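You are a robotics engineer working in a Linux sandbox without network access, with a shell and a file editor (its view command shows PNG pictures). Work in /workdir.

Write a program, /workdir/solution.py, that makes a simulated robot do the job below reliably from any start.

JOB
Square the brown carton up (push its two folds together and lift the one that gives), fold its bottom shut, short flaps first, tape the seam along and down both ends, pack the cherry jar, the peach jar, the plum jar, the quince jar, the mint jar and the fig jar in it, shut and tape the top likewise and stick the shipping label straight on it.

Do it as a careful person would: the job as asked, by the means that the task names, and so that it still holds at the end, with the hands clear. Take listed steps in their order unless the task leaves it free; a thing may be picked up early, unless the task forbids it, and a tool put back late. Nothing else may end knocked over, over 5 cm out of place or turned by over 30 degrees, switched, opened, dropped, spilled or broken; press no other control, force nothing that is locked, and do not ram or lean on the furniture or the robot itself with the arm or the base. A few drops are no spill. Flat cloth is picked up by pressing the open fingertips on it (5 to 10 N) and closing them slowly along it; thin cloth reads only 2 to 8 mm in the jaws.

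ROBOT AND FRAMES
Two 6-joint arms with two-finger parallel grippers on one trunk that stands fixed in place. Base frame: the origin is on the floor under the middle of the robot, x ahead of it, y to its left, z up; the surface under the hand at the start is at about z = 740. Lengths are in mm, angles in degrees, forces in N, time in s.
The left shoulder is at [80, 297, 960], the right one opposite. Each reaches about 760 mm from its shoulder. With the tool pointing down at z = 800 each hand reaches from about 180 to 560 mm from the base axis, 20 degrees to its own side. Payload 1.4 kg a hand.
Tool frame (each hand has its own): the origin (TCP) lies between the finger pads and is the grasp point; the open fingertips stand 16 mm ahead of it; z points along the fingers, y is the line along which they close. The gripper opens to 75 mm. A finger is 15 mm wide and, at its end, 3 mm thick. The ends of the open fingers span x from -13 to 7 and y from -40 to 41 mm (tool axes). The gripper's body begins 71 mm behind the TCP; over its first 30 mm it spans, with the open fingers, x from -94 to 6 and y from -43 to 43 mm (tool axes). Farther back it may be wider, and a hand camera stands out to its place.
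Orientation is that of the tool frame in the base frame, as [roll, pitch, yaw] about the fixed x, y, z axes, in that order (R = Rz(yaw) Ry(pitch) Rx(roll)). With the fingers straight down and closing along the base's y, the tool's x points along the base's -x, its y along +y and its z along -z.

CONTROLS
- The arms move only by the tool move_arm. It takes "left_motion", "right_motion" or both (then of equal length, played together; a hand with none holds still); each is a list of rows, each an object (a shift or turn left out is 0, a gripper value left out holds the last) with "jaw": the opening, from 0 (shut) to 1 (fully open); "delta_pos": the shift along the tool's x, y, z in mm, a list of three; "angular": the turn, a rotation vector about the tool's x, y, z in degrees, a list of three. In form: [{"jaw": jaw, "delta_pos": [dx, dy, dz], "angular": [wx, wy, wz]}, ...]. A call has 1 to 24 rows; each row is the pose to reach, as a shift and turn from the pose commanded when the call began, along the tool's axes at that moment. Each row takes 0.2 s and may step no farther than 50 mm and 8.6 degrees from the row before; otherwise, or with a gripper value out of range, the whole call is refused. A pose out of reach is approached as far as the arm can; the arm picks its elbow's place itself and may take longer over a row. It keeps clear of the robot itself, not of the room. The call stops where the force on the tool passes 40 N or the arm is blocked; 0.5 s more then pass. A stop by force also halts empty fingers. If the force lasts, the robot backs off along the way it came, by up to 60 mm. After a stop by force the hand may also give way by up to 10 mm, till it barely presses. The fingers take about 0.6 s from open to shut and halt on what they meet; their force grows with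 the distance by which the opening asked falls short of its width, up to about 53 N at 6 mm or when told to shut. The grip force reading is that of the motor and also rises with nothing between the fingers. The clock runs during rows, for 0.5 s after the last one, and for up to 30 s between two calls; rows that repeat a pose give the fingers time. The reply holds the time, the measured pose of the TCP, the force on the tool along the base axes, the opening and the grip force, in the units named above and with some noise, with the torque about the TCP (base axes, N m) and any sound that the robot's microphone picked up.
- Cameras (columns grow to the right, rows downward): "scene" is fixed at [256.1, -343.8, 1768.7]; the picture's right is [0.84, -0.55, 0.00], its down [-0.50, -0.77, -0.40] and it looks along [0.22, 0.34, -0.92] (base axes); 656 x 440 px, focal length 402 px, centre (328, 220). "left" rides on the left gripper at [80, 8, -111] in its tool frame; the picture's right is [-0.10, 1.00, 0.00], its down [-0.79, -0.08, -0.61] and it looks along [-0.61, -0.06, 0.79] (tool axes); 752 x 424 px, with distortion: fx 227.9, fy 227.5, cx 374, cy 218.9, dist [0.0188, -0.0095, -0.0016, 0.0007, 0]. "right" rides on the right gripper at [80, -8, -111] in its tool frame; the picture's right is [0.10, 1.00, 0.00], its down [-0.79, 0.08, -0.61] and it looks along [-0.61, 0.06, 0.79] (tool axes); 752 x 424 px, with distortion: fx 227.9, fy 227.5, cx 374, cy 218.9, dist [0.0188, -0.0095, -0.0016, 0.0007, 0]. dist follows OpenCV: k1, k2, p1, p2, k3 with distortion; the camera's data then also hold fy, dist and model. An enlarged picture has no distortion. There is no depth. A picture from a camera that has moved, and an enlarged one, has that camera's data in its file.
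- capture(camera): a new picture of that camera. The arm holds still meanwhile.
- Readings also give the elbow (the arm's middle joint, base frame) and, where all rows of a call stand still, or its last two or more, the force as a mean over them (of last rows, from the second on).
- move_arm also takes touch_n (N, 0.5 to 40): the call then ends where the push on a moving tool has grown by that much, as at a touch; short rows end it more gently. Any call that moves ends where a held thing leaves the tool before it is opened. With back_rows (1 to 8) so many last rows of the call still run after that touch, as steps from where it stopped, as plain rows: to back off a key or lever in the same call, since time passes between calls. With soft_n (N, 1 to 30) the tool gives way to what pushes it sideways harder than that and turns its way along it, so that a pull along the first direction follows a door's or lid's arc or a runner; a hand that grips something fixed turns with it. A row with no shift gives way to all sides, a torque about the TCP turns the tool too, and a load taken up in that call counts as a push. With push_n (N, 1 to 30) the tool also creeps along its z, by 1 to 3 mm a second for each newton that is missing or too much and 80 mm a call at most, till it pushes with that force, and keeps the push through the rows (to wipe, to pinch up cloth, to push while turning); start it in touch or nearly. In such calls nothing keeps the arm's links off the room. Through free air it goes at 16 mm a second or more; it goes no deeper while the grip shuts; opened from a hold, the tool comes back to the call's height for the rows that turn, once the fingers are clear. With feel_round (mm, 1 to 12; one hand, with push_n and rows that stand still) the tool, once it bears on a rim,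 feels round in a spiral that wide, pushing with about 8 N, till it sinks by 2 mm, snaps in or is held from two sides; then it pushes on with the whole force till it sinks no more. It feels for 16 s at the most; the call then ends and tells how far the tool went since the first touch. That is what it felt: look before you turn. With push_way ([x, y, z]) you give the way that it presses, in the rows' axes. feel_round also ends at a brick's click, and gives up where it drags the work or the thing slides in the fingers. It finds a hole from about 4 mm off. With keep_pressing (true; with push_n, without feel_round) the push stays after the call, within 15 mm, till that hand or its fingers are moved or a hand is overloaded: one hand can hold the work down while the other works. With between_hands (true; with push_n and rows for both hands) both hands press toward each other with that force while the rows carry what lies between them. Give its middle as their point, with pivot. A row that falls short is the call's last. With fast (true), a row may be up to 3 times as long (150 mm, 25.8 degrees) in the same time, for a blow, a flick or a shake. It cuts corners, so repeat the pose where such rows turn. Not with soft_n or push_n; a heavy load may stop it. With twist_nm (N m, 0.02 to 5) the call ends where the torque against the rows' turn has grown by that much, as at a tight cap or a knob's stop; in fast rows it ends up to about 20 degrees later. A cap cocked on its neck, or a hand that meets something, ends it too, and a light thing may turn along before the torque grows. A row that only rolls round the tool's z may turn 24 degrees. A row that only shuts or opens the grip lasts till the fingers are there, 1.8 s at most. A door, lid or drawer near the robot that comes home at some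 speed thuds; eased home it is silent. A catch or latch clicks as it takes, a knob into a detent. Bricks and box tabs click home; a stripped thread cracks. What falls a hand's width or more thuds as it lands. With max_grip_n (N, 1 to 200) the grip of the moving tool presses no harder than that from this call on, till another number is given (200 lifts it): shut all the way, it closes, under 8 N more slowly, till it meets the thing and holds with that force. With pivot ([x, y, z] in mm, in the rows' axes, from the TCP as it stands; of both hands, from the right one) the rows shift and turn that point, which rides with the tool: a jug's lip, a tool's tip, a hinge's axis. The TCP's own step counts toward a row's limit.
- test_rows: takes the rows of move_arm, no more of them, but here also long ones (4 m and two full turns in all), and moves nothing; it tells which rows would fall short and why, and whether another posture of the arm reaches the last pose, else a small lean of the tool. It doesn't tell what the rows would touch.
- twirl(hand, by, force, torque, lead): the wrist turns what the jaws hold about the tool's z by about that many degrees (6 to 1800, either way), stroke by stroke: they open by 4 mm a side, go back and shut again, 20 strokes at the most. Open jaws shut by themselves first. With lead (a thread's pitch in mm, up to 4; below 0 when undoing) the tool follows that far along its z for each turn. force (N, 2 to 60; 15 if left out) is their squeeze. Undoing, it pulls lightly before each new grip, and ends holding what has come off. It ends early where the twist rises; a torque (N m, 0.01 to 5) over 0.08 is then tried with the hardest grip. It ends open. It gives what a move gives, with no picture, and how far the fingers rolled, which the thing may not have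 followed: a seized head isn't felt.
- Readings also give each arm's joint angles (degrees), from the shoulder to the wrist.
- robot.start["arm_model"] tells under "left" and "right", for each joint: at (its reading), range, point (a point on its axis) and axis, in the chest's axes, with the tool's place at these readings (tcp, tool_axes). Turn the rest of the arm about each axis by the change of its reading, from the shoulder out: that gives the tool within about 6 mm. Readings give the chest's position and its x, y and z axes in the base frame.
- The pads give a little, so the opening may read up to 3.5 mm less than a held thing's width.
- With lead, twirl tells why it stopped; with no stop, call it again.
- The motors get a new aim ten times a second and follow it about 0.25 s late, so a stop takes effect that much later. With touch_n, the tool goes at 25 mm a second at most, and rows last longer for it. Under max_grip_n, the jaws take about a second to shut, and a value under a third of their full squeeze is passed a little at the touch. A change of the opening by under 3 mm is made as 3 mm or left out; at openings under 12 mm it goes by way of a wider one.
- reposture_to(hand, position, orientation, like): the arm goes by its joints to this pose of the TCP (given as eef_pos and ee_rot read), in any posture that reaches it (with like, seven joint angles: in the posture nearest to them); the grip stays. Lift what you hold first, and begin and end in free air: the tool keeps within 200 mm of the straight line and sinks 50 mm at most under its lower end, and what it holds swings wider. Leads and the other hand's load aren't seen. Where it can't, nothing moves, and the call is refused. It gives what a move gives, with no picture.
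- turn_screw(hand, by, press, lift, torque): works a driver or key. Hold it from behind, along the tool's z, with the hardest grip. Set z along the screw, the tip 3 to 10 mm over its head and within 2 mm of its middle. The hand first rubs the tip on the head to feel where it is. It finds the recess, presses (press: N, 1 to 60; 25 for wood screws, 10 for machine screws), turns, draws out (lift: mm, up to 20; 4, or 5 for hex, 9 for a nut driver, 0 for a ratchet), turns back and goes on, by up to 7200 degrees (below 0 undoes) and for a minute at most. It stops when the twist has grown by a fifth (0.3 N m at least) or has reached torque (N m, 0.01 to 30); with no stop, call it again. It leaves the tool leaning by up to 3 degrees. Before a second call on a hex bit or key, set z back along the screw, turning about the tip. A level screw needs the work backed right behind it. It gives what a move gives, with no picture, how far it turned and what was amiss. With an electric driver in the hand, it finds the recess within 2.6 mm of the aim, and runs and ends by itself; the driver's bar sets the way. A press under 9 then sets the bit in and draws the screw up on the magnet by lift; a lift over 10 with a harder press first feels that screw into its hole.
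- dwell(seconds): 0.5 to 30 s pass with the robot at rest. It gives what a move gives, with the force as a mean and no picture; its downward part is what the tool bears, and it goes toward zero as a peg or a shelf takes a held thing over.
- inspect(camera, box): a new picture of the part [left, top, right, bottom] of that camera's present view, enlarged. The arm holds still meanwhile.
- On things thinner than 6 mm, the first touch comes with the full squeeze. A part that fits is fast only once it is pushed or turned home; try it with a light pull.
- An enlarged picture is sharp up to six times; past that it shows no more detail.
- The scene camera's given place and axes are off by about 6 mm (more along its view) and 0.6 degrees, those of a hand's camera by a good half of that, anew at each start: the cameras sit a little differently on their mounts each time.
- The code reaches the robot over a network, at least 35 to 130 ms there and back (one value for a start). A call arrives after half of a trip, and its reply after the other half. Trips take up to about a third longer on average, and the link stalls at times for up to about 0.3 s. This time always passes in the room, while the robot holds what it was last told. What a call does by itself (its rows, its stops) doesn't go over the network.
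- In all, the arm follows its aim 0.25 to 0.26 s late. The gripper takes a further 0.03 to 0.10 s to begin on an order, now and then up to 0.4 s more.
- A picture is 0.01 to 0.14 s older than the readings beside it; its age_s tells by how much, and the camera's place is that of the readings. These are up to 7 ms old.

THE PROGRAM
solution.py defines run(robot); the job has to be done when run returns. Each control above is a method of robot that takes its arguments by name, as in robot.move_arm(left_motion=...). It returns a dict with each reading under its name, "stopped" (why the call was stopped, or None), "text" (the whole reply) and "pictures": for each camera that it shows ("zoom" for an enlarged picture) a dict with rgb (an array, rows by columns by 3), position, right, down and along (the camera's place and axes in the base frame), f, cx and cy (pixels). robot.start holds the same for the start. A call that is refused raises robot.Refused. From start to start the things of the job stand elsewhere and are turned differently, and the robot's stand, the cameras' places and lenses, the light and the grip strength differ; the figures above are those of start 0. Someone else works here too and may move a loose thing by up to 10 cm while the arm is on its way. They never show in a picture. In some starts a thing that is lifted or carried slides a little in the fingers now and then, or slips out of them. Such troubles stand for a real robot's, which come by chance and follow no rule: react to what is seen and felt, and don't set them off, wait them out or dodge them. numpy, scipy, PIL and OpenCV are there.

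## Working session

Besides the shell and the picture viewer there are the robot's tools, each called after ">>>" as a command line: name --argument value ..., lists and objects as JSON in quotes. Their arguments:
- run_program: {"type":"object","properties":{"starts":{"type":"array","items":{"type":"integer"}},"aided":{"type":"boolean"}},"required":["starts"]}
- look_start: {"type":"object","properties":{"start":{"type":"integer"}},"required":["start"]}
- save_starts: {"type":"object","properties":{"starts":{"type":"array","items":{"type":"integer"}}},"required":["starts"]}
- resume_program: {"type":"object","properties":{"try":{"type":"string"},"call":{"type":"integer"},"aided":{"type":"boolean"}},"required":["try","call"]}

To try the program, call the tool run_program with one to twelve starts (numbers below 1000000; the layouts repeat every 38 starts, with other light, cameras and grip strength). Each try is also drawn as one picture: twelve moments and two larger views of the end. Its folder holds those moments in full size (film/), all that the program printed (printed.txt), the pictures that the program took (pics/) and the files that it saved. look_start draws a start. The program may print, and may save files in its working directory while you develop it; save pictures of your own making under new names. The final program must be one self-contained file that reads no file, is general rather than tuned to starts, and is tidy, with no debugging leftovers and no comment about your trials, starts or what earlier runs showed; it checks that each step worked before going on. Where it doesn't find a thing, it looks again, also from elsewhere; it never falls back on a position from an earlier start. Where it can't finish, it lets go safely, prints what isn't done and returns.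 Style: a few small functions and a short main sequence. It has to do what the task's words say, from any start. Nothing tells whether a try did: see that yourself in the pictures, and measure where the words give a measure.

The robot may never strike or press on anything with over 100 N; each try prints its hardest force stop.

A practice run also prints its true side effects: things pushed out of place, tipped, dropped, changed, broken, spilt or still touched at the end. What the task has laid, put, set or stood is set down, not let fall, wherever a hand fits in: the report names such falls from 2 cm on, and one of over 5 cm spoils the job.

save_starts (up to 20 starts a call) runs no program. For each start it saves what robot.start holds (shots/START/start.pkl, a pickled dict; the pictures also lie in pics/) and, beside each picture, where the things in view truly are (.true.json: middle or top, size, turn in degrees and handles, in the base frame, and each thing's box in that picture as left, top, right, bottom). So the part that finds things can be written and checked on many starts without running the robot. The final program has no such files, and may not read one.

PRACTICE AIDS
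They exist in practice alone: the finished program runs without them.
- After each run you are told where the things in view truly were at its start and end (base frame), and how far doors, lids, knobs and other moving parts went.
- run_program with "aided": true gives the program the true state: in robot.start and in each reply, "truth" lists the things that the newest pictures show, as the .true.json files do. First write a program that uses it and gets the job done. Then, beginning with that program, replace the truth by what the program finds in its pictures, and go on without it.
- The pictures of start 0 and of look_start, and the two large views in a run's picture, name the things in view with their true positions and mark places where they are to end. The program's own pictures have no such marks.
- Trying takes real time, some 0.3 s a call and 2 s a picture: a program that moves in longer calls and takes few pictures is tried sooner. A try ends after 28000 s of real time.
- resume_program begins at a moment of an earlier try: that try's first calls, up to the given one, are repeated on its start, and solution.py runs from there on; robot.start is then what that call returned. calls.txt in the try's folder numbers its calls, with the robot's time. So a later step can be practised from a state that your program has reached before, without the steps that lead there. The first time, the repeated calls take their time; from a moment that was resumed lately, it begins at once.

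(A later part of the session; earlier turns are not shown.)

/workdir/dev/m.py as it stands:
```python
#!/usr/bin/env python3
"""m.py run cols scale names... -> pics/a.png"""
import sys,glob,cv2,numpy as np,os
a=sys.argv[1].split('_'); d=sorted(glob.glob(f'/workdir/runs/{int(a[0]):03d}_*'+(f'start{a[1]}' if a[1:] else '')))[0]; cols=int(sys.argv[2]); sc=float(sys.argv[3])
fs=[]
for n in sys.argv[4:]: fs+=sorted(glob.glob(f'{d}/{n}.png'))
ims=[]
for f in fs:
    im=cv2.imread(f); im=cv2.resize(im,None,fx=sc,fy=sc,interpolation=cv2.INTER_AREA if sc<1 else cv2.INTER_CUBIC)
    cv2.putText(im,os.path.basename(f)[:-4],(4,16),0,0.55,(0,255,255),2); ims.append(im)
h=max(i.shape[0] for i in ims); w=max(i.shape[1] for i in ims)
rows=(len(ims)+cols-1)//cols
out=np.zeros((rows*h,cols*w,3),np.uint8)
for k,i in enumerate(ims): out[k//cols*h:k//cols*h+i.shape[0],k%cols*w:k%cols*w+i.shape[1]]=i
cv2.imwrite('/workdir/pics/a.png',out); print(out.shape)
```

```bash
cd /workdir/src && cat fold.py tape.py pack.py main.py
```

```text
# ---------------------------------------------------------------- folding the flaps

def flap_point(k, bend, off, radius):
    """A point this far off the outer face of flap k when it is bent in."""
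    s, c = sincos(bend)
    crease = 111.75 * OUT[k] + 42 * Z if k % 2 else 76.75 * OUT[k] + 46 * Z
    return crease + radius * (c * Z - s * OUT[k]) + (CARD / 2 + 1 + off) * (c * OUT[k] + s * Z)


def on_short(k, bend, off=0):
    R = rot(Y, OUT[k, 0] * np.interp(bend, (0, 90, 150), (38, 35, 20))) @ frame(-Z, OUT[k])
    return held(flap_point(k, bend, off, 52), R, (np.interp(bend, (0, 60, 130), (-10, -2, 7)), 0, 16))


def on_long(k, bend, off=0, along=-50):
    return held(flap_point(k, bend, off, 57) + along * X, rot(X, -OUT[k, 1] * np.interp(bend, (0, 90), (28, 32))) @ rot(Y, -31) @ DOWN)


def on_first_long(k, bend, off=0):
    return on_long(k, bend, off, -70)


def across_shorts(height, reach=55):
    """The fingers' sloping edge lying level over the gap between the short flaps."""
    s, c = sincos(40)
    return held((-reach, 20, height), frame(-s * X - c * Z, Z), (-10, 0, 16))


SHORTS, LONGS = {LEFT: 3, RIGHT: 1}, {LEFT: 2, RIGHT: 0}
SHORT_NEEDS = [(side, T) for side, k in SHORTS.items() for T in (raised(on_short(k, 0, 18), 30), on_short(k, 0, 18), on_short(k, 60), on_short(k, 135))]
LONG_NEEDS = [(side, on_long(k, bend, off)) for side, k in LONGS.items() for bend, off in ((0, 18), (90, 0))]
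FIRST_LONG_NEEDS = [(RIGHT, across_shorts(46)), (RIGHT, across_shorts(130, 30)), (LEFT, on_first_long(0, 0, 18)), (LEFT, on_first_long(0, 90))]


def face_flaps(cell, F, finger, flaps):
    """Brings each hand's fingertips to its flap (flaps: side to k) as that stands."""
    bends = cell.room.carton.state[4:8]
    for side, k in flaps.items():
        cell.travel(side, raised(F @ finger(k, bends[k], 18), 30), jaw=0)
    confirm(cell)
    cell.move({side: [F @ finger(k, bends[k], off) for off in (15, 0)] for side, k in flaps.items()}, step=10)


def fold(cell, F, finger, flaps, bends):
    """Folds the flaps in through these bends, pushing harder or softer as the fingertips trail or lead."""
    forces = {side: max(norm(cell.arm[side].push), 3) for side in flaps}
    for bend in bends:
        s, c = sincos(bend)
        ways = {side: F[:3, :3] @ (-c * OUT[k] - s * Z) for side, k in flaps.items()}
        cell.move({side: F @ finger(k, bend) for side, k in flaps.items()}, step=7, push={side: forces[side] * ways[side] for side in flaps})
        for side, k in flaps.items():
            forces[side] = np.clip(forces[side] + 0.4 * cell.arm[side].behind() @ ways[side], 0, 18)
            cell.room.carton.state[4 + k] = max(cell.room.carton.state[4 + k], 0.6 * (bend - 8.5))
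    if max(cell.arm[side].behind() @ ways[side] for side in flaps) > 15:
        raise Trouble('a flap jams')


def leave_flaps(cell, F, finger, flaps, bend):
    """Gives the creases time to set, then lets the flaps spring back from this bend."""
    cell.call('dwell', seconds=10)
    rest = 0.64 * (bend - 8.5)
    cell.move({side: [F @ finger(k, b) for b in np.linspace(bend, rest, 4)[1:]] + [F @ finger(k, min(rest - 8, 65), 25)] for side, k in flaps.items()},
              step=12, push=dict.fromkeys(flaps, 0 * Z))
    cell.move({side: raised(cell.goal(side), 50) for side in flaps})
    cell.room.carton.state[4:8][list(flaps.values())] = rest


def check_flaps(cell, flaps, unfolded=0):
    """Makes sure that these flaps have not sprung back to where they stood."""
    views, carton = see_carton(cell), cell.room.carton
    if likelier(views, carton, flaps, unfolded) > 15:
        carton.state[4:8][list(flaps)] = unfolded
        raise Trouble('the flaps do not stay down')


def fold_shorts(cell, F, bend):
    face_flaps(cell, F, on_short, SHORTS)
    fold(cell, F, on_short, SHORTS, np.linspace(cell.room.carton.state[[5, 7]].min(), bend, 14)[1:])
    leave_flaps(cell, F, on_short, SHORTS, bend)


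def fold_bottom_shorts(cell):
    """They are pressed far into the empty carton, so that they stay down by themselves."""
    fold_shorts(cell, bring(cell, SHORT_NEEDS), 138)
    check_flaps(cell, (1, 3))


def fold_bottom_longs(cell):
    F = bring(cell, LONG_NEEDS + TAPE_NEEDS + list(hugs(cell.room.carton)[0].items()), TAPE_BODY)
    face_flaps(cell, F, on_long, LONGS)
    fold(cell, F, on_long, LONGS, np.linspace(cell.room.carton.state[[4, 6]].min(), 90, 10)[1:])
    leave_flaps(cell, F, on_long, LONGS, 90)
    check_flaps(cell, (0, 2))


def fold_top_shorts(cell):
    """They rise again over the jars, so the right hand holds them down until the first long flap is over them."""
    F, first = bring(cell, SHORT_NEEDS + FIRST_LONG_NEEDS), {LEFT: 0}
    fold_shorts(cell, F, 108)
    check_flaps(cell, (1, 3))
    F = level(cell.room.carton)
    cell.travel(RIGHT, F @ across_shorts(135))
    cell.go(RIGHT, F @ across_shorts(72), step=12)
    cell.arm[RIGHT].spot = vec(-50, 0, -18)
    cell.go(RIGHT, F @ across_shorts(46), step=5, push=-8 * Z)
    face_flaps(cell, F, on_first_long, first)
    fold(cell, F, on_first_long, first, (10, 20, 30, 40))
    cell.go(RIGHT, F @ across_shorts(70), F @ across_shorts(135, 30), push=0 * Z, step=12)
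    cell.arm[RIGHT].unload()
    cell.rest(RIGHT)
    fold(cell, F, on_first_long, first, (50, 60, 70, 80, 90))
    leave_flaps(cell, F, on_first_long, first, 90)
    cell.room.carton.state[[5, 7]] = 88
    check_flaps(cell, (0,))


def fold_top_longs(cell):
    """The right hand presses the first one down, and so holds the carton, while the left one folds the second."""
    F = bring(cell, LONG_NEEDS + TAPE_NEEDS, TAPE_BODY)
    face_flaps(cell, F, on_long, LONGS)
    fold(cell, F, on_long, {RIGHT: 0}, np.linspace(cell.room.carton.state[4], 90, 5)[1:])
    cell.go(RIGHT, push=-18 * Z)
    fold(cell, F, on_long, {LEFT: 2}, np.linspace(cell.room.carton.state[6], 90, 10)[1:])
    leave_flaps(cell, F, on_long, LONGS, 90)
    check_flaps(cell, (0, 2))


# ---------------------------------------------------------------- taping

ROLLER, TOP = vec(104.5, -60, 29), 47.7


def gun_at(x, z, slope, y=0):
    """The gun upright over the seam, with its roller's middle here and its handle rising by slope toward the robot."""
    s, c = sincos(slope)
    return held((x, y, z), frame(-Y, vec(c, 0, -s)), ROLLER)


def astride(bend):
    """The open fingers on both long flaps at this bend: pose and opening."""
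    point = flap_point(2, bend, 0, 53)
    return held((-47, 0, point[2]), rot(Y, -20) @ DOWN, (-3, 0, 16)), 2 * point[1]


BESIDE_SEAM = touching((-80, 62, TOP), rot(X, -52) @ rot(Y, -33) @ DOWN)
TAPE_WAY = [gun_at(*stop) for stop in ((148, 90, 85), (145, -10, 85), (127, 72, 83), (-105, 63, 75), (-113, 63, 55), (-128, 63, 48), (-136, 30, 42), (-128.5, -10, 42))]
TAPE_NEEDS = [(RIGHT, G @ WORK_GRIP) for G in TAPE_WAY] + [(BOTH, (BESIDE_SEAM, G @ WORK_GRIP)) for G in TAPE_WAY[4:6]]
TAPE_NEEDS += [(LEFT, T) for T in (astride(90)[0], raised(astride(50)[0], 30), BESIDE_SEAM, raised(BESIDE_SEAM, 30))]
TAPE_BODY = np.vstack([at(G, Gun().outline()) for G in TAPE_WAY[:3]])


def press_seam(cell, F):
    first = min(cell.room.carton.state[[4, 6]].min(), 60)
    T, opening = astride(first)
    cell.travel(LEFT, raised(F @ T, 30), jaw=opening)
    confirm(cell)
    for bend in np.linspace(first, 90, 4):
        T, opening = astride(bend)
        cell.go(LEFT, F @ T, jaw=opening, push=-0.5 * max(bend - 45, 0) * Z, step=6)


def roll(cell, F, *stops, push=(0, 0), step=6):
    """Takes the roller through these stops. Returns whether tape was heard to come off the roll."""
    cell.heard = ''
    cell.go(RIGHT, *[F @ gun_at(*stop) @ cell.arm[RIGHT].grip for stop in stops], push=F[:3, :3] @ (push[0], 0, push[1]), step=step)
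    return 'rip' in cell.heard


def tape_end(cell, F, x, slope, first, last):
    """Rolls on the end wall at x from one height to another, and again harder if no tape comes."""
    way = -np.sign(x)
    for force in (7, 10):
        roll(cell, F, (x - 10 * way, first, slope))
        roll(cell, F, (x, first, slope), step=4)
        roll(cell, F, *[(x, first, slope)] * 2, push=(force * way, 0))
        if roll(cell, F, (x, last, slope), push=(force * way, 0)):
            return roll(cell, F, (x, last, slope), (x - 8 * way, last, slope))
        roll(cell, F, (x - 10 * way, last, slope))
    raise Trouble('the tape does not stick to the end')


def draw_tape(cell, F):
    """Rolls up the far end, along the seam and down the near end; the left hand makes way once the roller holds the flaps."""
    roll(cell, F, (148, 90, 85), (145, 0, 85), step=25)
    tape_end(cell, F, 128, 85, -10, 34)
    roll(cell, F, (134, 72, 83), (104, 70, 83), (98, 64, 83))
    roll(cell, F, (96, 63, 83), (96, 62, 83), push=(0, -12))
    cell.lift(25, LEFT)
    cell.go(LEFT, raised(F @ BESIDE_SEAM, 30), jaw=0)
    cell.press({LEFT: F @ BESIDE_SEAM}, {LEFT: -18 * Z})
    if not roll(cell, F, (60, 62, 82), (20, 62, 80), (-20, 62, 78), (-60, 62, 76), (-102, 62, 75), push=(0, -11), step=10):
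        raise Trouble('the tape does not stick to the seam')
    roll(cell, F, (-110, 64, 55), (-128, 65, 48), (-138, 50, 42), step=8)
    tape_end(cell, F, -128, 42, 32, -10)
    roll(cell, F, (-145, 35, 58), (-140, 70, 75), (-100, 100, 82), (-40, 130, 82, -50), step=12)
    cell.room.carton.state[4:8] = 90


def tape_seam(cell):
    F = bring(cell, TAPE_NEEDS, TAPE_BODY, 1)
    take_gun(cell, [WORK_GRIP])
    cell.travel(RIGHT, F @ gun_at(140, 130, 80, -110) @ cell.arm[RIGHT].grip)
    press_seam(cell, F)
    if not check_gun(cell) or margin(RIGHT, F @ TAPE_WAY @ cell.arm[RIGHT].grip).min() < 0:
        raise Trouble('the gun has slipped in the fingers')
    cell.arm[RIGHT].spot = at(inv(cell.arm[RIGHT].grip), ROLLER)
    draw_tape(cell, F)
    cell.lift(40, LEFT)
    cell.rest(LEFT)
    put(cell, RIGHT, cell.room.gun_park)
    check_flaps(cell, (0, 2), 52)


# ---------------------------------------------------------------- packing

SLOTS = [(row, end) for row in (1, -1) for end in (1, -1, 0)]


def into_slot(row, end, up=0, back=0):
    """The tool with a jar in a slot. A jar at an end goes in leaning, so that the hand clears the short flap, and rocks upright."""
    return pose((end * (45 - back), 39 * row, up - 39.7 - 4 * (end == 0)), rot(Y, -15 * end)) @ pose((25 * end, 0, 55), frame(-Z, row * Y))


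def way_in(row, end):
    over = [pose((35 * end, 39 * row, height), rot(Y, -lean) @ frame(-Z, row * Y)) for height, lean in ((192, 14), (115, 4 + 6 * end))]
    return over + [into_slot(row, end, 25, 12), into_slot(row, end, 8)]


PACK_NEEDS = [(LEFT, T) for slot in SLOTS for T in way_in(*slot)]


def pack_jar(cell, row, end):
    F, room = bring(cell, PACK_NEEDS, enough=2 if cell.room.packed else 7), cell.room
    jar = max(room.jars, key=lambda jar: min(jar_grip(cell, LEFT, jar, (0,))[1], 9) - jar.state[1] / 200)
    take(cell, LEFT, jar, lambda: jar_grip(cell, LEFT, jar, (0,))[0])
    way = [F @ T for T in way_in(row, end)]
    cell.travel(LEFT, way[0])
    confirm(cell)
    cell.go(LEFT, *way[1:], step=15)
    cell.go(LEFT, F @ into_slot(row, end, -1), step=4)
    cell.release(LEFT, (*at(F, (70 * end, 39 * row, 0))[:2], 0), 73 if end else 57)
    room.jars.remove(jar)
    room.packed.append(jar)
    cell.go(LEFT, F @ into_slot(row, end, 30), step=10)
    cell.go(LEFT, F @ into_slot(row, end, 45, 15), way[1], way[0])
    see_carton(cell)


def pack_jars(cell):
    while cell.room.jars:
        pack_jar(cell, *SLOTS[len(cell.room.packed)])


# ---------------------------------------------------------------- labelling

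def nip(x, z, skew, y=0):
    """The fingertips here, pointing along x and 30 degrees down, to hold the label's end by its faces."""
    return held((x, y, z), rot(Y, 30) @ rot(Z, skew) @ frame(X, -Y))


def laying(skew):
    """The way that lays the drooping label on the flap, from its far end on."""
    return [nip(x, TOP + height, skew, -42) for x, height in ((0, 90), (-6, 68), (-22, 45), (-31, 28), (-39, 6))]


def dab(x, height=0):
    return touching((x, -38, TOP + height), rot(X, 20) @ rot(Y, -25) @ DOWN)


def peel_label(cell, skew):
    label = cell.room.label
    if not refind([cell.look(RIGHT, at(label.pose(), (0, 0, 75)), 260)], label):
        raise Trouble('the label is not on its feeder')
    L = label.pose()
    cell.travel(RIGHT, L @ nip(-87, 82, skew), jaw=30)
    cell.go(RIGHT, L @ nip(-40, 75, skew), step=8)
    cell.go(RIGHT, L @ nip(-37, 85, skew), step=4)
    cell.grip(RIGHT, 0)
    cell.go(RIGHT, L @ nip(-35, 115, skew), step=5)
    cell.go(RIGHT, L @ nip(-32, 155, skew), L @ nip(-45, 200, skew), step=10)


def stick_label(cell):
    label, skews = cell.room.label, (-15, 0, 15, 30)
    options = [[label.pose() @ nip(x, z, skew) for x, z in ((-87, 82), (-37, 85), (-32, 155), (-45, 200))] for skew in skews]
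    skew = skews[cell.easiest(RIGHT, options, [label], 30, np.abs(vec(*skews) - 25) / 15, 8)[0]]
    cell.room.kept = cell.room.gun_home.solids()
    F = bring(cell, [(RIGHT, T) for T in laying(skew) + [nip(-100, TOP + 60, skew, -42), dab(38), dab(-38)]], enough=4)
    peel_label(cell, skew)
    way = [F @ T for T in laying(skew)]
    cell.go(RIGHT, *sweep(RIGHT, cell.goal(RIGHT), raised(way[0], 30)), way[0])
    cell.go(RIGHT, *way[1:], step=4)
    cell.go(RIGHT, F @ nip(-41, TOP + 12, skew, -42), jaw=12, hold=2)
    cell.go(RIGHT, F @ nip(-53, TOP + 18, skew, -42), F @ nip(-76, TOP + 26, skew, -42), step=4)
    cell.go(RIGHT, F @ nip(-100, TOP + 60, skew, -42), step=15)
    cell.travel(RIGHT, F @ dab(38, 40), jaw=0)
    for x in (38, 0, -38):
        cell.press({RIGHT: [F @ dab(x, 20), F @ dab(x)]}, {RIGHT: -10 * Z})
        cell.lift(20, RIGHT)
    cell.rest()


# ---------------------------------------------------------------- the job

STEPS = [survey, clear_jars, park_gun, square_up, fold_bottom_shorts, fold_bottom_longs, tape_seam, turn_over,
         pack_jars, fold_top_shorts, fold_top_longs, tape_seam, stick_label, return_gun]


def back_off(cell, side):
    """Lets a hand's push go, and takes the hand out of the work."""
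    arm = cell.arm[side]
    ways = [raised(arm.true() @ pose((0, 0, -back)), up) for back, up in ((10, 60), (40, 30), (50, 0), (0, 0))]
    with suppress(Trouble):
        cell.go(side, arm.true(), push=0 * Z, jaw=None if arm.thing or arm.width < 1 else arm.width + 20, hold=2)
        cell.go(side, max(ways, key=lambda T: min(margin(side, T), 2)), step=15)


def recover(cell):
    """Gets both hands clear and empty, and finds out where what they held now is."""
    lost = {side: arm.thing for side, arm in cell.arm.items() if arm.thing and abs(arm.width - arm.thing.width) > 8}
    for side in lost:
        T = cell.arm[side].true() @ inv(cell.arm[side].grip)
        cell.release(side, (*T[:2, 3], bearing(T[:3, 0])), 40)
    for side in SIDES:
        back_off(cell, side)
    for side, arm in cell.arm.items():
        if side in lost:
            locate(cell, side, lost[side])
        elif isinstance(arm.thing, Jar):
            store_jar(cell, side)
        elif arm.thing:
            put(cell, side, arm.thing.state)
        arm.unload()
    see_carton(cell)


def attempt(cell, step, tries=4):
    """Does a step; after a trouble it clears up and tries again."""
    for k in range(tries):
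        try:
            if k:
                recover(cell)
            return step(cell)
        except Trouble as trouble:
            print(f'{step.__name__}: {trouble}')
    raise Trouble(step.__name__)


def run(robot):
    cell = Cell(robot)
    for step in STEPS:
        attempt(cell, step)
```

```bash
cd /workdir/src && cat dev.py w.py b.py l2.sh m.py o.py x2.py
```

```text
# ======== dev wrapper
import pickle, base64, sys, traceback, types, zlib, io, time as _time
np.set_printoptions(precision=1, suppress=True, linewidth=220)
RIPS = 0; TRIES = 4; D = types.SimpleNamespace(n=0, now={}, scene=None, shots=0, cell=None)
def log(*a):
    t = ' '.join(str(x) for x in a)
    for _ in range(3): t = t.replace('. ', ' ').replace('.]', ']').replace('  ', ' ').replace('[ ', '[')
    with open('log.txt', 'a') as f: f.write(t + '\n')
def truth(): return {t['name'].replace('brown carton ', ''): t for t in D.now.get('truth', [])}
_call = Rig.call
def _c(self, name, **a):
    D.n += 1
    r = _call(self, name, **a)
    D.now.update({k: v for k, v in r.items() if k != 'pictures'})
    if 'heard' in r.get('text', ''):
        h = r['text'][r['text'].index('heard'):].split('\n')[0]
        if RIPS or 'rip' not in h or 'snap' in h: log(f'   [{D.n}] {h[:90]}')
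    if r.get('stopped') or 'out of reach' in r.get('text', ''): log(f'   [{D.n}] STOP', (r['stopped'] or '')[:85], [l[:200] for l in r['text'].split('\n') if 'reach' in l])
    return r
Rig.call = _c
def show(tag='', sides=SIDES):
    out = f'   [{D.n}] {tag}'
    for s in sides:
        A = D.cell.arm[s]; T = A.true(); d = gap(A.goal, T); d[:3] = -A.behind()
        out += f' | {s[0]} {at(T, A.spot).round()} off {d[:3].round()} P{A.force().round()} w{A.width}'
    log(out)
def snap(name, P=None, r=230, cam='scene'):
    if P is None: p = D.cell.call('capture', camera=cam)['pictures'][cam]
    else:
        sc = D.scene; d = np.asarray(P, float) - sc['position']; z = d @ sc['along']
        u, v, h = sc['cx'] + sc['f'] * (d @ sc['right']) / z, sc['cy'] + sc['f'] * (d @ sc['down']) / z, r * sc['f'] / z
        p = D.cell.call('inspect', camera='scene', box=[int(x) for x in (max(0, u - 1.49 * h), max(0, v - h), min(655, u + 1.49 * h), min(439, v + h))])['pictures']['zoom']
    cv2.imwrite(f'{name}.jpg', p['rgb'][:, :, ::-1])
NOM = {'left wall': (111.5,0,0), 'right wall': (-111.5,0,0), 'front wall': (0,-76.5,0), 'back wall': (0,76.5,0)}
for _w in list(NOM):
    for _e, _s in (('top', 1), ('bottom', -1)): NOM[_w.split()[0] + f' {_e} flap'] = NOM[_w][:2] + (_s * (42 if _w[0] in 'lr' else 46),)
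def box(name):
    c = D.cell.room.carton; snap(name, vec(*c.state[:2], 830)); t = truth(); out = ''
    if 'brown carton' in t: t['front wall'] = t['brown carton']
    ks = [k for k in NOM if k in t]
    if len(ks) > 3 and c.state[3] < 172:
        a = np.array([NOM[k] for k in ks], float); b = np.array([t[k]['pivot' if 'flap' in k else 'centre'] for k in ks])
        Rm = Rotation.align_vectors(b - b.mean(0), a - a.mean(0))[0].as_matrix(); p = b.mean(0) - Rm @ a.mean(0)
        out = f'true {p.round()} az {wrapped(bearing(Rm[:, 1]) - 90 + 45, 180) - 45:.0f} up {Rm[2, 2]:.2f}'
    log(f'   [{D.n}] {name}', 'est', c.state[:8].round(), np.round(getattr(c, 'seen', [0])[:5]), out, ' '.join(sorted(''.join(w[0] for w in k.split()) + ':%.0f' % v['now'] for k, v in t.items() if 'now' in v)))
_view = Cell.view
def _v(self, side):
    v = _view(self, side); D.views = (getattr(D, 'views', []) + [v])[-4:]; return v
Cell.view = _v
def dump_views(name):
    for k, v in enumerate(getattr(D, 'views', [])):
        im = np.clip(v.rgb[:, :, ::-1] * np.where(v.clear, 1, .6)[..., None], 0, 255).astype(np.uint8)
        for t in D.cell.room.things():
            o = Outline(v, t, t.state, 7)
            if o.shown.any():
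                u, z = v.project(o.points)
                for j in np.flatnonzero(o.shown & (z > 20)): cv2.circle(im, tuple(np.clip(u[j], -9, 2000).round().astype(int).tolist()), 1, (0, 255, 0) if o.rim[j] else (255, 255, 0), -1)
        cv2.imwrite(f'{name}{k}.jpg', im)
class _P(pickle.Pickler):
    def persistent_id(self, o):
        return o.__name__ if isinstance(o, type) and o.__name__ in globals() and globals()[o.__name__] is o and o.__module__ == Cell.__module__ else None
class _U(pickle.Unpickler):
    def persistent_load(self, n): return globals()[n]
def mark(k):
    f = io.BytesIO(); _P(f).dump(({a: b for a, b in D.cell.__dict__.items() if a != 'robot'}, D.scene, D.n)); open(f'mark{k}.pkl', 'wb').write(f.getvalue())
_best = Cell.best_place
def _b(self, spots, *a, **k):
    r = _best(self, spots, *a, **k); D.plans = getattr(D, 'plans', []) + [(len(spots) == 1, r)]; return r
Cell.best_place = _b
def _wrap(name, before=None, after=None):
    f = globals()[name]
    def g(*a, **k):
        if before: before(*a, **k)
        r = f(*a, **k)
        if after: after(r, *a, **k)
        return r
    g.__name__ = name; globals()[name] = g
_wrap('plan_shift', after=lambda r, *a, **k: log('   shift', list(r[0]), 'to', r[1][-1][:2, 3].round(), round(bearing(r[1][-1][:3, 0])), 'ease %.0f' % r[2]))
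_wrap('bring', after=lambda r, *a, **k: log('   at', D.cell.room.carton.state[:3].round(), 'ease %.0f' % [p for p in D.plans if p[0]][-1][1][1]))
_wrap('put', before=lambda cell, side, place: log('   put', cell.arm[side].thing.name, side[0], cell.arm[side].thing.state.round(), '->', np.round(place), 'w', cell.arm[side].width))
_wrap('likelier', after=lambda r, views, carton, flaps, bend: log('   likelier', flaps, bend, round(r)))
_wrap('check_gun', after=lambda r, cell: _gun(cell))
def _gun(cell):
    a = cell.arm[RIGHT]; t = truth().get('red tape gun'); d = t and 'handles' in t and (a.true() @ inv(a.grip))[:3, :3].T @ (vec(*t['centre']) - t['handles'][0])
    log('   gun in hand', cell.fit[0].round(1), round(cell.fit[1], 2), 'rest pitch', t and 'handles' in t and np.round(-np.degrees(np.arctan2(d[2], d[0])), 1), t and 'handles' in t and at(inv(a.true() @ inv(a.grip)), t['handles'][0]).round())
def _keep(v):
    return dict({k: getattr(v, k) for k in ('tool', 'faults', 'mount', 'lens')}, side=v.arm.side, fault=v.arm.fault, clear=zlib.compress(np.packbits(v.clear)), at=v.at)
_vi = View.__init__
def _vinit(self, arm, other, picture): _vi(self, arm, other, picture); self.at = picture['position']
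View.__init__ = _vinit
_refind = refind
def refind(views, thing):
    before = thing.state.copy(); r = _refind(views, thing)
    with open('refind.pkl', 'ab') as f: pickle.dump(dict(n=D.n, by=traceback.extract_stack()[-2].name, name=thing.name, axes=getattr(thing, 'axes', None), before=before, after=thing.state.copy(), found=r, truth=truth(), views=[_keep(v) for v in views]), f)
    return r
def _trouble(cell):
    e = sys.exc_info(); D.k = getattr(D, 'k', 0) + 1
    log('TROUBLE', D.k, str(e[1])[:50], ' < '.join(f'{f.name}:{f.lineno}' for f in traceback.extract_tb(e[2])[:0:-1] if f.name not in ('g', '_m', 'move', 'go', 'grip', 'press'))); show(); box(f'tr{D.k}'); dump_views(f'v{D.k}_')
    any(w in str(e[1]) for w in ('jar', 'gun', 'held', 'label')) and log('   truth', {k.split()[0 if 'jar' in k else -1]: np.round(v['centre']).tolist() for k, v in truth().items() if ('jar' in k or 'gun' in k or 'label' in k) and 'centre' in v})
def print(*a): _trouble(D.cell) if sys.exc_info()[0] else log(*a)
def run(robot):
    cell = D.cell = Cell(robot); first = 0
    if STATE and robot.start['time_s'] > 1:
        sts = [(k, *_U(io.BytesIO(zlib.decompress(base64.b64decode(b)))).load()) for k, b in STATE.values()]
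        first, st, D.scene, D.n = min(sts, key=lambda e: sum(norm(gap(e[1]['arm'][s].reading, cell.arm[s].reading)) for s in SIDES)); cell.__dict__.update(st); cell.room.kept = cell.room.kept or []; cell.room.carton.__dict__.setdefault('else_forms', [])
    else: D.scene = {k: v for k, v in robot.start['pictures']['scene'].items() if k != 'rgb'}
    for k, step in list(enumerate(STEPS))[first:LAST + 1]:
        mark(k); t0 = _time.process_time(); log(f'== {k} {step.__name__} call {D.n} t {D.now.get("time_s", 0):.0f}')
        try:
            step = globals()[step.__name__]
            attempt(cell, step, TRIES)
        except Exception as e:
            log('FAILED', repr(e), ' < '.join(f'{f.name}:{f.lineno}' for f in traceback.extract_tb(sys.exc_info()[2])[:0:-1])); show(); box('fail'); mark(99); return
        if k > 2: box(f's{k}')
        if k == 0: r = cell.room; log('   c', r.carton.state[:3].round(), 'b', r.board and r.board.state.round(), 'g', r.gun.state.round(), 'l', r.label.state.round(), 'edge', round(400 - r.inland(vec(400, 0, 0))), [j.state[:2].round().tolist() for j in r.jars])
    mark(LAST + 1); log(f'== {LAST + 1} end call {D.n} t {D.now.get("time_s", 0):.0f}')

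TRIES=3
_dt = draw_tape
def draw_tape(cell, F):
    D.r = []; _dt(cell, F); log('   tape', *D.r)
_roll = roll
def roll(cell, F, *stops, push=(0, 0), step=6):
    r = _roll(cell, F, *stops, push=push, step=step)
    a=cell.arm[RIGHT]; G=inv(F)@a.true()@inv(a.grip)
    if any(push) and (len(stops) != 2): D.r.append(f"{at(G,ROLLER).round()}P{(F[:3,:3].T@a.force())@unit((push[0],0,push[1])):.0f}r{cell.heard.count('rip')}")
    return r
_lift = Rig.lift
def _l(self, h, *s):
    _lift(self, h, *s)
    if traceback.extract_stack()[-2].name == 'tape_seam':
        snap(f'q{D.n}', vec(*self.room.carton.state[:2],830), 200); z = [v['centre'][2] for k, v in truth().items() if 'wall' in k]
        if np.ptp(z) > 3: log('   BOX HANGS', z)
Rig.lift = _l
#!/usr/bin/env python3
"""b.py final | b.py LAST [RUN_startN:step] [extra.py ...]"""
import sys,base64,zlib,re
P='geo arms sight things room plan survey fetch shift square fold tape pack main'.split()
src=''.join(open(f'/workdir/src/{p}.py').read() for p in P)
if sys.argv[1]!='final':
    st={}; extra=''
    for a in sys.argv[2:]:
        if ':' in a:
            run,k=a.split(':'); st[a]=(int(k),base64.b64encode(zlib.compress(open(f'/workdir/runs/{run}/mark{k}.pkl','rb').read())).decode())
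            print(run,re.findall(rf'== {k} \w+ call \d+',open(f'/workdir/runs/{run}/log.txt').read()))
        else: extra+=open('/workdir/src/'+a).read()
    src+=open('/workdir/src/dev.py').read()+f'\nLAST={int(sys.argv[1])}\nSTATE={st!r}\n'+extra
open('/workdir/solution.py','w').write(src); compile(src,'solution.py','exec'); print(src.count('\n'),'lines')
#!/bin/bash
# brief: only troubles, shifts with low ease, tape and gun lines
for d in /workdir/runs/$1*; do echo "#### $(basename $d)"; grep -vE "^ put|^ at .*ease (1[0-9]|[7-9])|likelier.* -[0-9]+$|^ c \[|\] s[0-9]+ est|heard: snap|${2:-^$}" $d/log.txt | sed -E 's/^== ([0-9]+) [a-z_]+ call ([0-9]+).*/=\1@\2/; s/ out of reach, approached as far as the arm can//; s/(bbf|fbf|lbf|rbf|rtf|ftf|btf|ltf):(-?0|90|1|-1)( |$)//g' | awk '/^=/{printf "%s ",$0; next} /^TROUBLE/{n++} n>2 && !/^TROUBLE|^FAILED/{if(!k)next} {print}' | cut -c1-${3:-200}; done
#!/usr/bin/env python3
"""m.py cols scale run/name ... (globs) -> pics/a.png"""
import sys,glob,cv2,numpy as np
fs=[f for a in sys.argv[3:] for f in sorted(glob.glob('/workdir/runs/'+a+('' if '.' in a else '.jpg')))]; c=int(sys.argv[1]); s=float(sys.argv[2]); ims=[]
for f in fs:
    i=cv2.imread(f); h,w=int(440*s),int(700*s); k=min(h/i.shape[0],w/i.shape[1]); i=cv2.resize(i,None,fx=k,fy=k,interpolation=cv2.INTER_AREA)[:h,:w]
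    o=np.zeros((h,w,3),np.uint8); o[:i.shape[0],:i.shape[1]]=i; cv2.putText(o,f[14:-4].replace('start',''),(3,13),0,.45,(0,255,255),1); ims.append(o)
while len(ims)%c: ims.append(ims[0]*0)
cv2.imwrite('/workdir/pics/a.png',np.vstack([np.hstack(ims[i:i+c]) for i in range(0,len(ims),c)]))
"""offline: from o import *; cell = state('060_start0', 3)"""
import pickle, io, glob, json, time, types
_P='geo arms sight things room plan survey fetch shift square fold tape pack main'.split()
exec(compile(''.join(open(f'/workdir/src/{p}.py').read() for p in _P),'sol','exec'))
np.set_printoptions(precision=1, suppress=True, linewidth=220)
class _U(pickle.Unpickler):
    def persistent_load(self, n): return globals()[n]
def state(run,k):
    st,scene,n=_U(open(f'/workdir/runs/{run}/mark{k}.pkl','rb')).load(); c=Cell.__new__(Cell); c.__dict__.update(st); return c
def views_of(run,k=1):
    c=state(run,k); out=[]
    first={s:json.load(open(f'/workdir/runs/{run}/pics/000_{s}.json')) for s in SIDES}; c0=state(run,0)
    for f in sorted(glob.glob(f'/workdir/runs/{run}/pics/*.json'))[3:]:
        side=f[f.rindex('_')+1:-5]
        if side not in SIDES: continue
        p=json.load(open(f)); p['rgb']=cv2.imread(f[:-4]+'png')[:,:,::-1]; p={a:np.array(b) if isinstance(b,list) else b for a,b in p.items()}
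        cam=lambda p: pose(p['position'],frame(vec(*p['along']),vec(*p['right'])))
        a=c.arm[side]; a.reading=a.told=cam(p)@inv(inv(c0.arm[side].reading)@cam(first[side])); a.angles=joints(side,a.reading); a.width=0
        o=c.arm[OTHER[side]]; o.reading=o.told=REST[o.side]; o.angles=joints(o.side,o.reading)
        v=View(a,o,p); v.name=f[f.rindex('/')+1:-5]; out.append(v)
    return c,out
def mont(ims,cols,sc=1):
    ims=[cv2.resize(i,None,fx=sc,fy=sc,interpolation=cv2.INTER_AREA) for i in ims]
    while len(ims)%cols: ims.append(ims[0]*0)
    cv2.imwrite('/workdir/pics/a.png',np.vstack([np.hstack(ims[i:i+cols]) for i in range(0,len(ims),cols)]))
def bgr(v): return np.clip(v.rgb[:,:,::-1]*np.where(v.clear,1,.6)[...,None],0,255).astype(np.uint8)
def ortho(v,c,z,r=45,k=1.2):
    n=int(2*r*k); g=grid(np.linspace(r,-r,n),np.linspace(r,-r,n))+c[:2]; u,d=v.project(np.column_stack([g,np.full(len(g),z)]))
    return cv2.remap(bgr(v),u.reshape(n,n,2).astype('f4'),None,cv2.INTER_LINEAR)
def mkview(c,run,name):
    side=name.split('_')[1]; base=f'/workdir/runs/{run}/pics/{name}'
    p=json.load(open(base+'.json')); p['rgb']=cv2.imread(base+'.png')[:,:,::-1]; p={a:np.array(b) if isinstance(b,list) else b for a,b in p.items()}
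    cam=lambda p: pose(p['position'],frame(vec(*p['along']),vec(*p['right'])))
    root=run if glob.glob(f'/workdir/runs/{run}/mark0.pkl') else max(r[14:-10] for r in glob.glob('/workdir/runs/*_'+run.split('_')[1]+'/mark0.pkl') if r[14:17]<=run[:3])
    first=json.load(open(f'/workdir/runs/{root}/pics/000_{side}.json')); c0=state(root,0)
    a=c.arm[side]; a.reading=a.told=cam(p)@inv(inv(c0.arm[side].reading)@cam(first)); a.angles=joints(side,a.reading); a.width=0
    o=c.arm[OTHER[side]]; o.reading=o.told=REST[o.side]; o.angles=joints(o.side,o.reading)
    return View(a,o,p)
def drawn(v,things,crop=None):
    im=bgr(v)
    for t in things:
        o=Outline(v,t,t.state,7); u,z=v.project(o.points)
        for j in np.flatnonzero(o.shown&(z>20)): cv2.circle(im,tuple(np.clip(u[j],-9,2000).round().astype(int).tolist()),0,(0,255,0) if o.rim[j] else (255,255,0),-1)
    if crop:
        u=np.clip(v.project(vec(*things[0].state[:2],850))[0].astype(int),crop,(752-crop,424-crop)); im=im[u[1]-crop:u[1]+crop,u[0]-crop:u[0]+crop]
    return im

_go = Rig.move
def _m(self, paths, *a, **k):
    _go(self, paths, *a, **k)
    names = [f.name for f in traceback.extract_stack()]
    w = [f for f in traceback.extract_stack() if f.name in WATCH]
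    if w and 'travel' not in names and 'confirm' not in names:
        tag = f'{w[-1].name[:6]}:{w[-1].lineno}'
        if w[-1].name in HAND and list(paths) == [RIGHT]:
            cv2.imwrite(f'h{D.n:04d}.jpg', self.call('inspect', camera='right', box=[290, 130, 480, 260])['pictures']['zoom']['rgb'][:, :, ::-1])
        if w[-1].name in SNAP:
            snap(f'm{D.n:04d}', vec(*self.room.carton.state[:2], 800)); t = truth()
            tag += ' ' + ' '.join(sorted(''.join(w[0] for w in k.split()) + ':%.0f' % v['now'] for k, v in t.items() if 'now' in v and 1.0 < abs(v['now']) < 177 and abs(v['now'] - 2) > .5))
        show(tag, list(paths))
Rig.move = _m
WATCH = SNAP = HAND = ()
```

```bash
cd /workdir/src && ls /workdir/runs/085_start5 /workdir/runs/085_start14; for s in 5 35 20; do sed -n '/== 7/,$p' /workdir/runs/085_start$s/log.txt | cut -c1-220 | head -12; done; ./m.py 3 0.6 '085_start5/s6' '085_start5/tr1' '085_start35/s6' '085_start35/tr*1' '085_start20/tr3' '085_start14/q*'
```

```text
/workdir/runs/085_start14:
calls.txt
fail.jpg
film
film.png
log.txt
mark0.pkl
mark1.pkl
mark10.pkl
mark11.pkl
mark2.pkl
mark3.pkl
mark4.pkl
mark5.pkl
mark6.pkl
mark7.pkl
mark8.pkl
mark9.pkl
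mark99.pkl
pics
printed.txt
q298.jpg
q673.jpg
refind.pkl
s10.jpg
s3.jpg
s4.jpg
s5.jpg
s6.jpg
s7.jpg
s8.jpg
s9.jpg
solution.py
tr1.jpg
tr2.jpg
tr3.jpg
tr4.jpg
v1_0.jpg
v1_1.jpg
v1_2.jpg
v1_3.jpg
v2_0.jpg
v2_1.jpg
v2_2.jpg
v2_3.jpg
v3_0.jpg
v3_1.jpg
v3_2.jpg
v3_3.jpg
v4_0.jpg
v4_1.jpg
v4_2.jpg
v4_3.jpg

/workdir/runs/085_start5:
calls.txt
fail.jpg
film
film.png
log.txt
mark0.pkl
mark1.pkl
mark2.pkl
mark3.pkl
mark4.pkl
mark5.pkl
mark6.pkl
mark7.pkl
mark99.pkl
pics
printed.txt
q303.jpg
refind.pkl
s3.jpg
s4.jpg
s5.jpg
s6.jpg
solution.py
tr1.jpg
tr2.jpg
tr3.jpg
tr4.jpg
v1_0.jpg
v1_1.jpg
v1_2.jpg
v1_3.jpg
v2_0.jpg
v2_1.jpg
v2_2.jpg
v2_3.jpg
v3_0.jpg
v3_1.jpg
v3_2.jpg
v3_3.jpg
v4_0.jpg
v4_1.jpg
v4_2.jpg
v4_3.jpg
== 7 turn_over call 318 t 616
 shift ['left', 'right'] to [420 100] 0 ease 16
TROUBLE 2 the carton was not found see_carton:1066 < tip_over:1373 < turn_over:1379
 [339] | l [279 228 1067] off [0 -1 -1] P[-1 -0 1] w0.0 | r [281 -228 1071] off [1 1 3] P[3 3 -7] w0.0
 [340] tr2 est [370 100 0 90 90 90 90 90] [90 90 90 90 90] true [275 89 860] az -1 up -0.99 bbf:90 fbf:90 ftf:1 lbf:90 lw:90 rbf:90 rw:90
TROUBLE 3 the carton was not found see_carton:1066 < recover:1825
 [354] | l [280 227 1067] off [0 -2 -1] P[-2 1 3] w0.0 | r [282 -228 1070] off [3 1 2] P[2 3 -5] w0.0
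 [355] tr3 est [370 100 0 90 90 90 90 90] [90 90 90 90 90] true [275 89 860] az -1 up -0.99 bbf:90 fbf:90 ftf:1 lbf:90 lw:90 rbf:90 rw:90
TROUBLE 4 the carton was not found see_carton:1066 < recover:1825
 [369] | l [280 227 1067] off [1 -2 -1] P[-2 0 3] w0.0 | r [281 -228 1071] off [1 1 3] P[2 2 -5] w0.0
 [370] tr4 est [370 100 0 90 90 90 90 90] [90 90 90 90 90] true [275 89 860] az -1 up -0.99 bbf:89 fbf:90 ftf:1 lbf:90 lw:90 rbf:90 rw:90
FAILED Trouble('turn_over') attempt:1837
== 7 turn_over call 311 t 624
 shift ['left', 'right'] to [435 40] 0 ease 14
TROUBLE 1 the carton was not found see_carton:1066 < tip_over:1373 < turn_over:1379
 [332] | l [280 228 1069] off [1 -1 0] P[-0 -0 2] w0.0 | r [276 -232 1068] off [-4 -3 -0] P[1 2 -3] w0.0
 [333] tr1 est [385 40 0 90 90 90 90 90] [90 90 90 90 90] true [277 34 861] az -2 up -0.99 bbf:90 bw:90 fbf:90 lbf:90 lw:90 rbf:90 rw:90
TROUBLE 2 the carton was not found see_carton:1066 < recover:1825
 [347] | l [280 228 1070] off [1 -1 1] P[1 -1 -0] w0.0 | r [278 -233 1068] off [-2 -4 -0] P[0 2 -2] w0.0
 [348] tr2 est [385 40 0 90 90 90 90 90] [90 90 90 90 90] true [277 35 861] az -2 up -0.99 bbf:90 bw:90 fbf:90 lbf:90 lw:90 rbf:90 rw:90
TROUBLE 3 the carton was not found see_carton:1066 < recover:1825
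 [362] | l [280 228 1070] off [1 -1 2] P[1 -1 -0] w0.0 | r [276 -231 1067] off [-3 -2 -1] P[-1 1 1] w0.0
 [363] tr3 est [385 40 0 90 90 90 90 90] [90 90 90 90 90] true [277 35 861] az -2 up -0.99 bbf:89 bw:90 fbf:90 lbf:90 lw:90 rbf:90 rw:90
FAILED Trouble('turn_over') attempt:1837
== 7 turn_over call 369 t 712
 shift ['left', 'right'] to [345 0] 0 ease 15
TROUBLE 3 the carton was not found see_carton:1066 < tip_over:1373 < turn_over:1379
 [390] | l [279 227 1069] off [-0 -2 1] P[0 -1 0] w0.0 | r [280 -228 1069] off [1 1 1] P[1 1 0] w0.0
 [391] tr3 est [295 0 0 90 90 90 90 90] [90 90 90 90 90] true [305 -1 901] az 4 up -0.79 bbf:90 btf:-0 bw:90 fbf:90 ftf:2 rbf:90 rw:90
TROUBLE 4 the carton was not found see_carton:1066 < recover:1825
 [405] | l [278 225 1069] off [-1 -4 1] P[-0 1 2] w0.0 | r [281 -228 1070] off [2 1 2] P[2 1 -2] w0.0
 [406] tr4 est [295 0 0 90 90 90 90 90] [90 90 90 90 90] true [305 -1 901] az 4 up -0.79 bbf:90 btf:-0 bw:90 fbf:90 ftf:1 rbf:90 rw:90
TROUBLE 5 the carton was not found see_carton:1066 < recover:1825
 [420] | l [279 227 1068] off [-1 -2 0] P[-0 -0 2] w0.0 | r [281 -230 1069] off [2 -1 1] P[1 1 -1] w0.0
 [421] tr5 est [295 0 0 90 90 90 90 90] [90 90 90 90 90] true [305 -1 901] az 4 up -0.79 bbf:89 btf:-0 bw:90 fbf:90 ftf:1 rbf:90 rw:90
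FAILED Trouble('turn_over') attempt:1837
```

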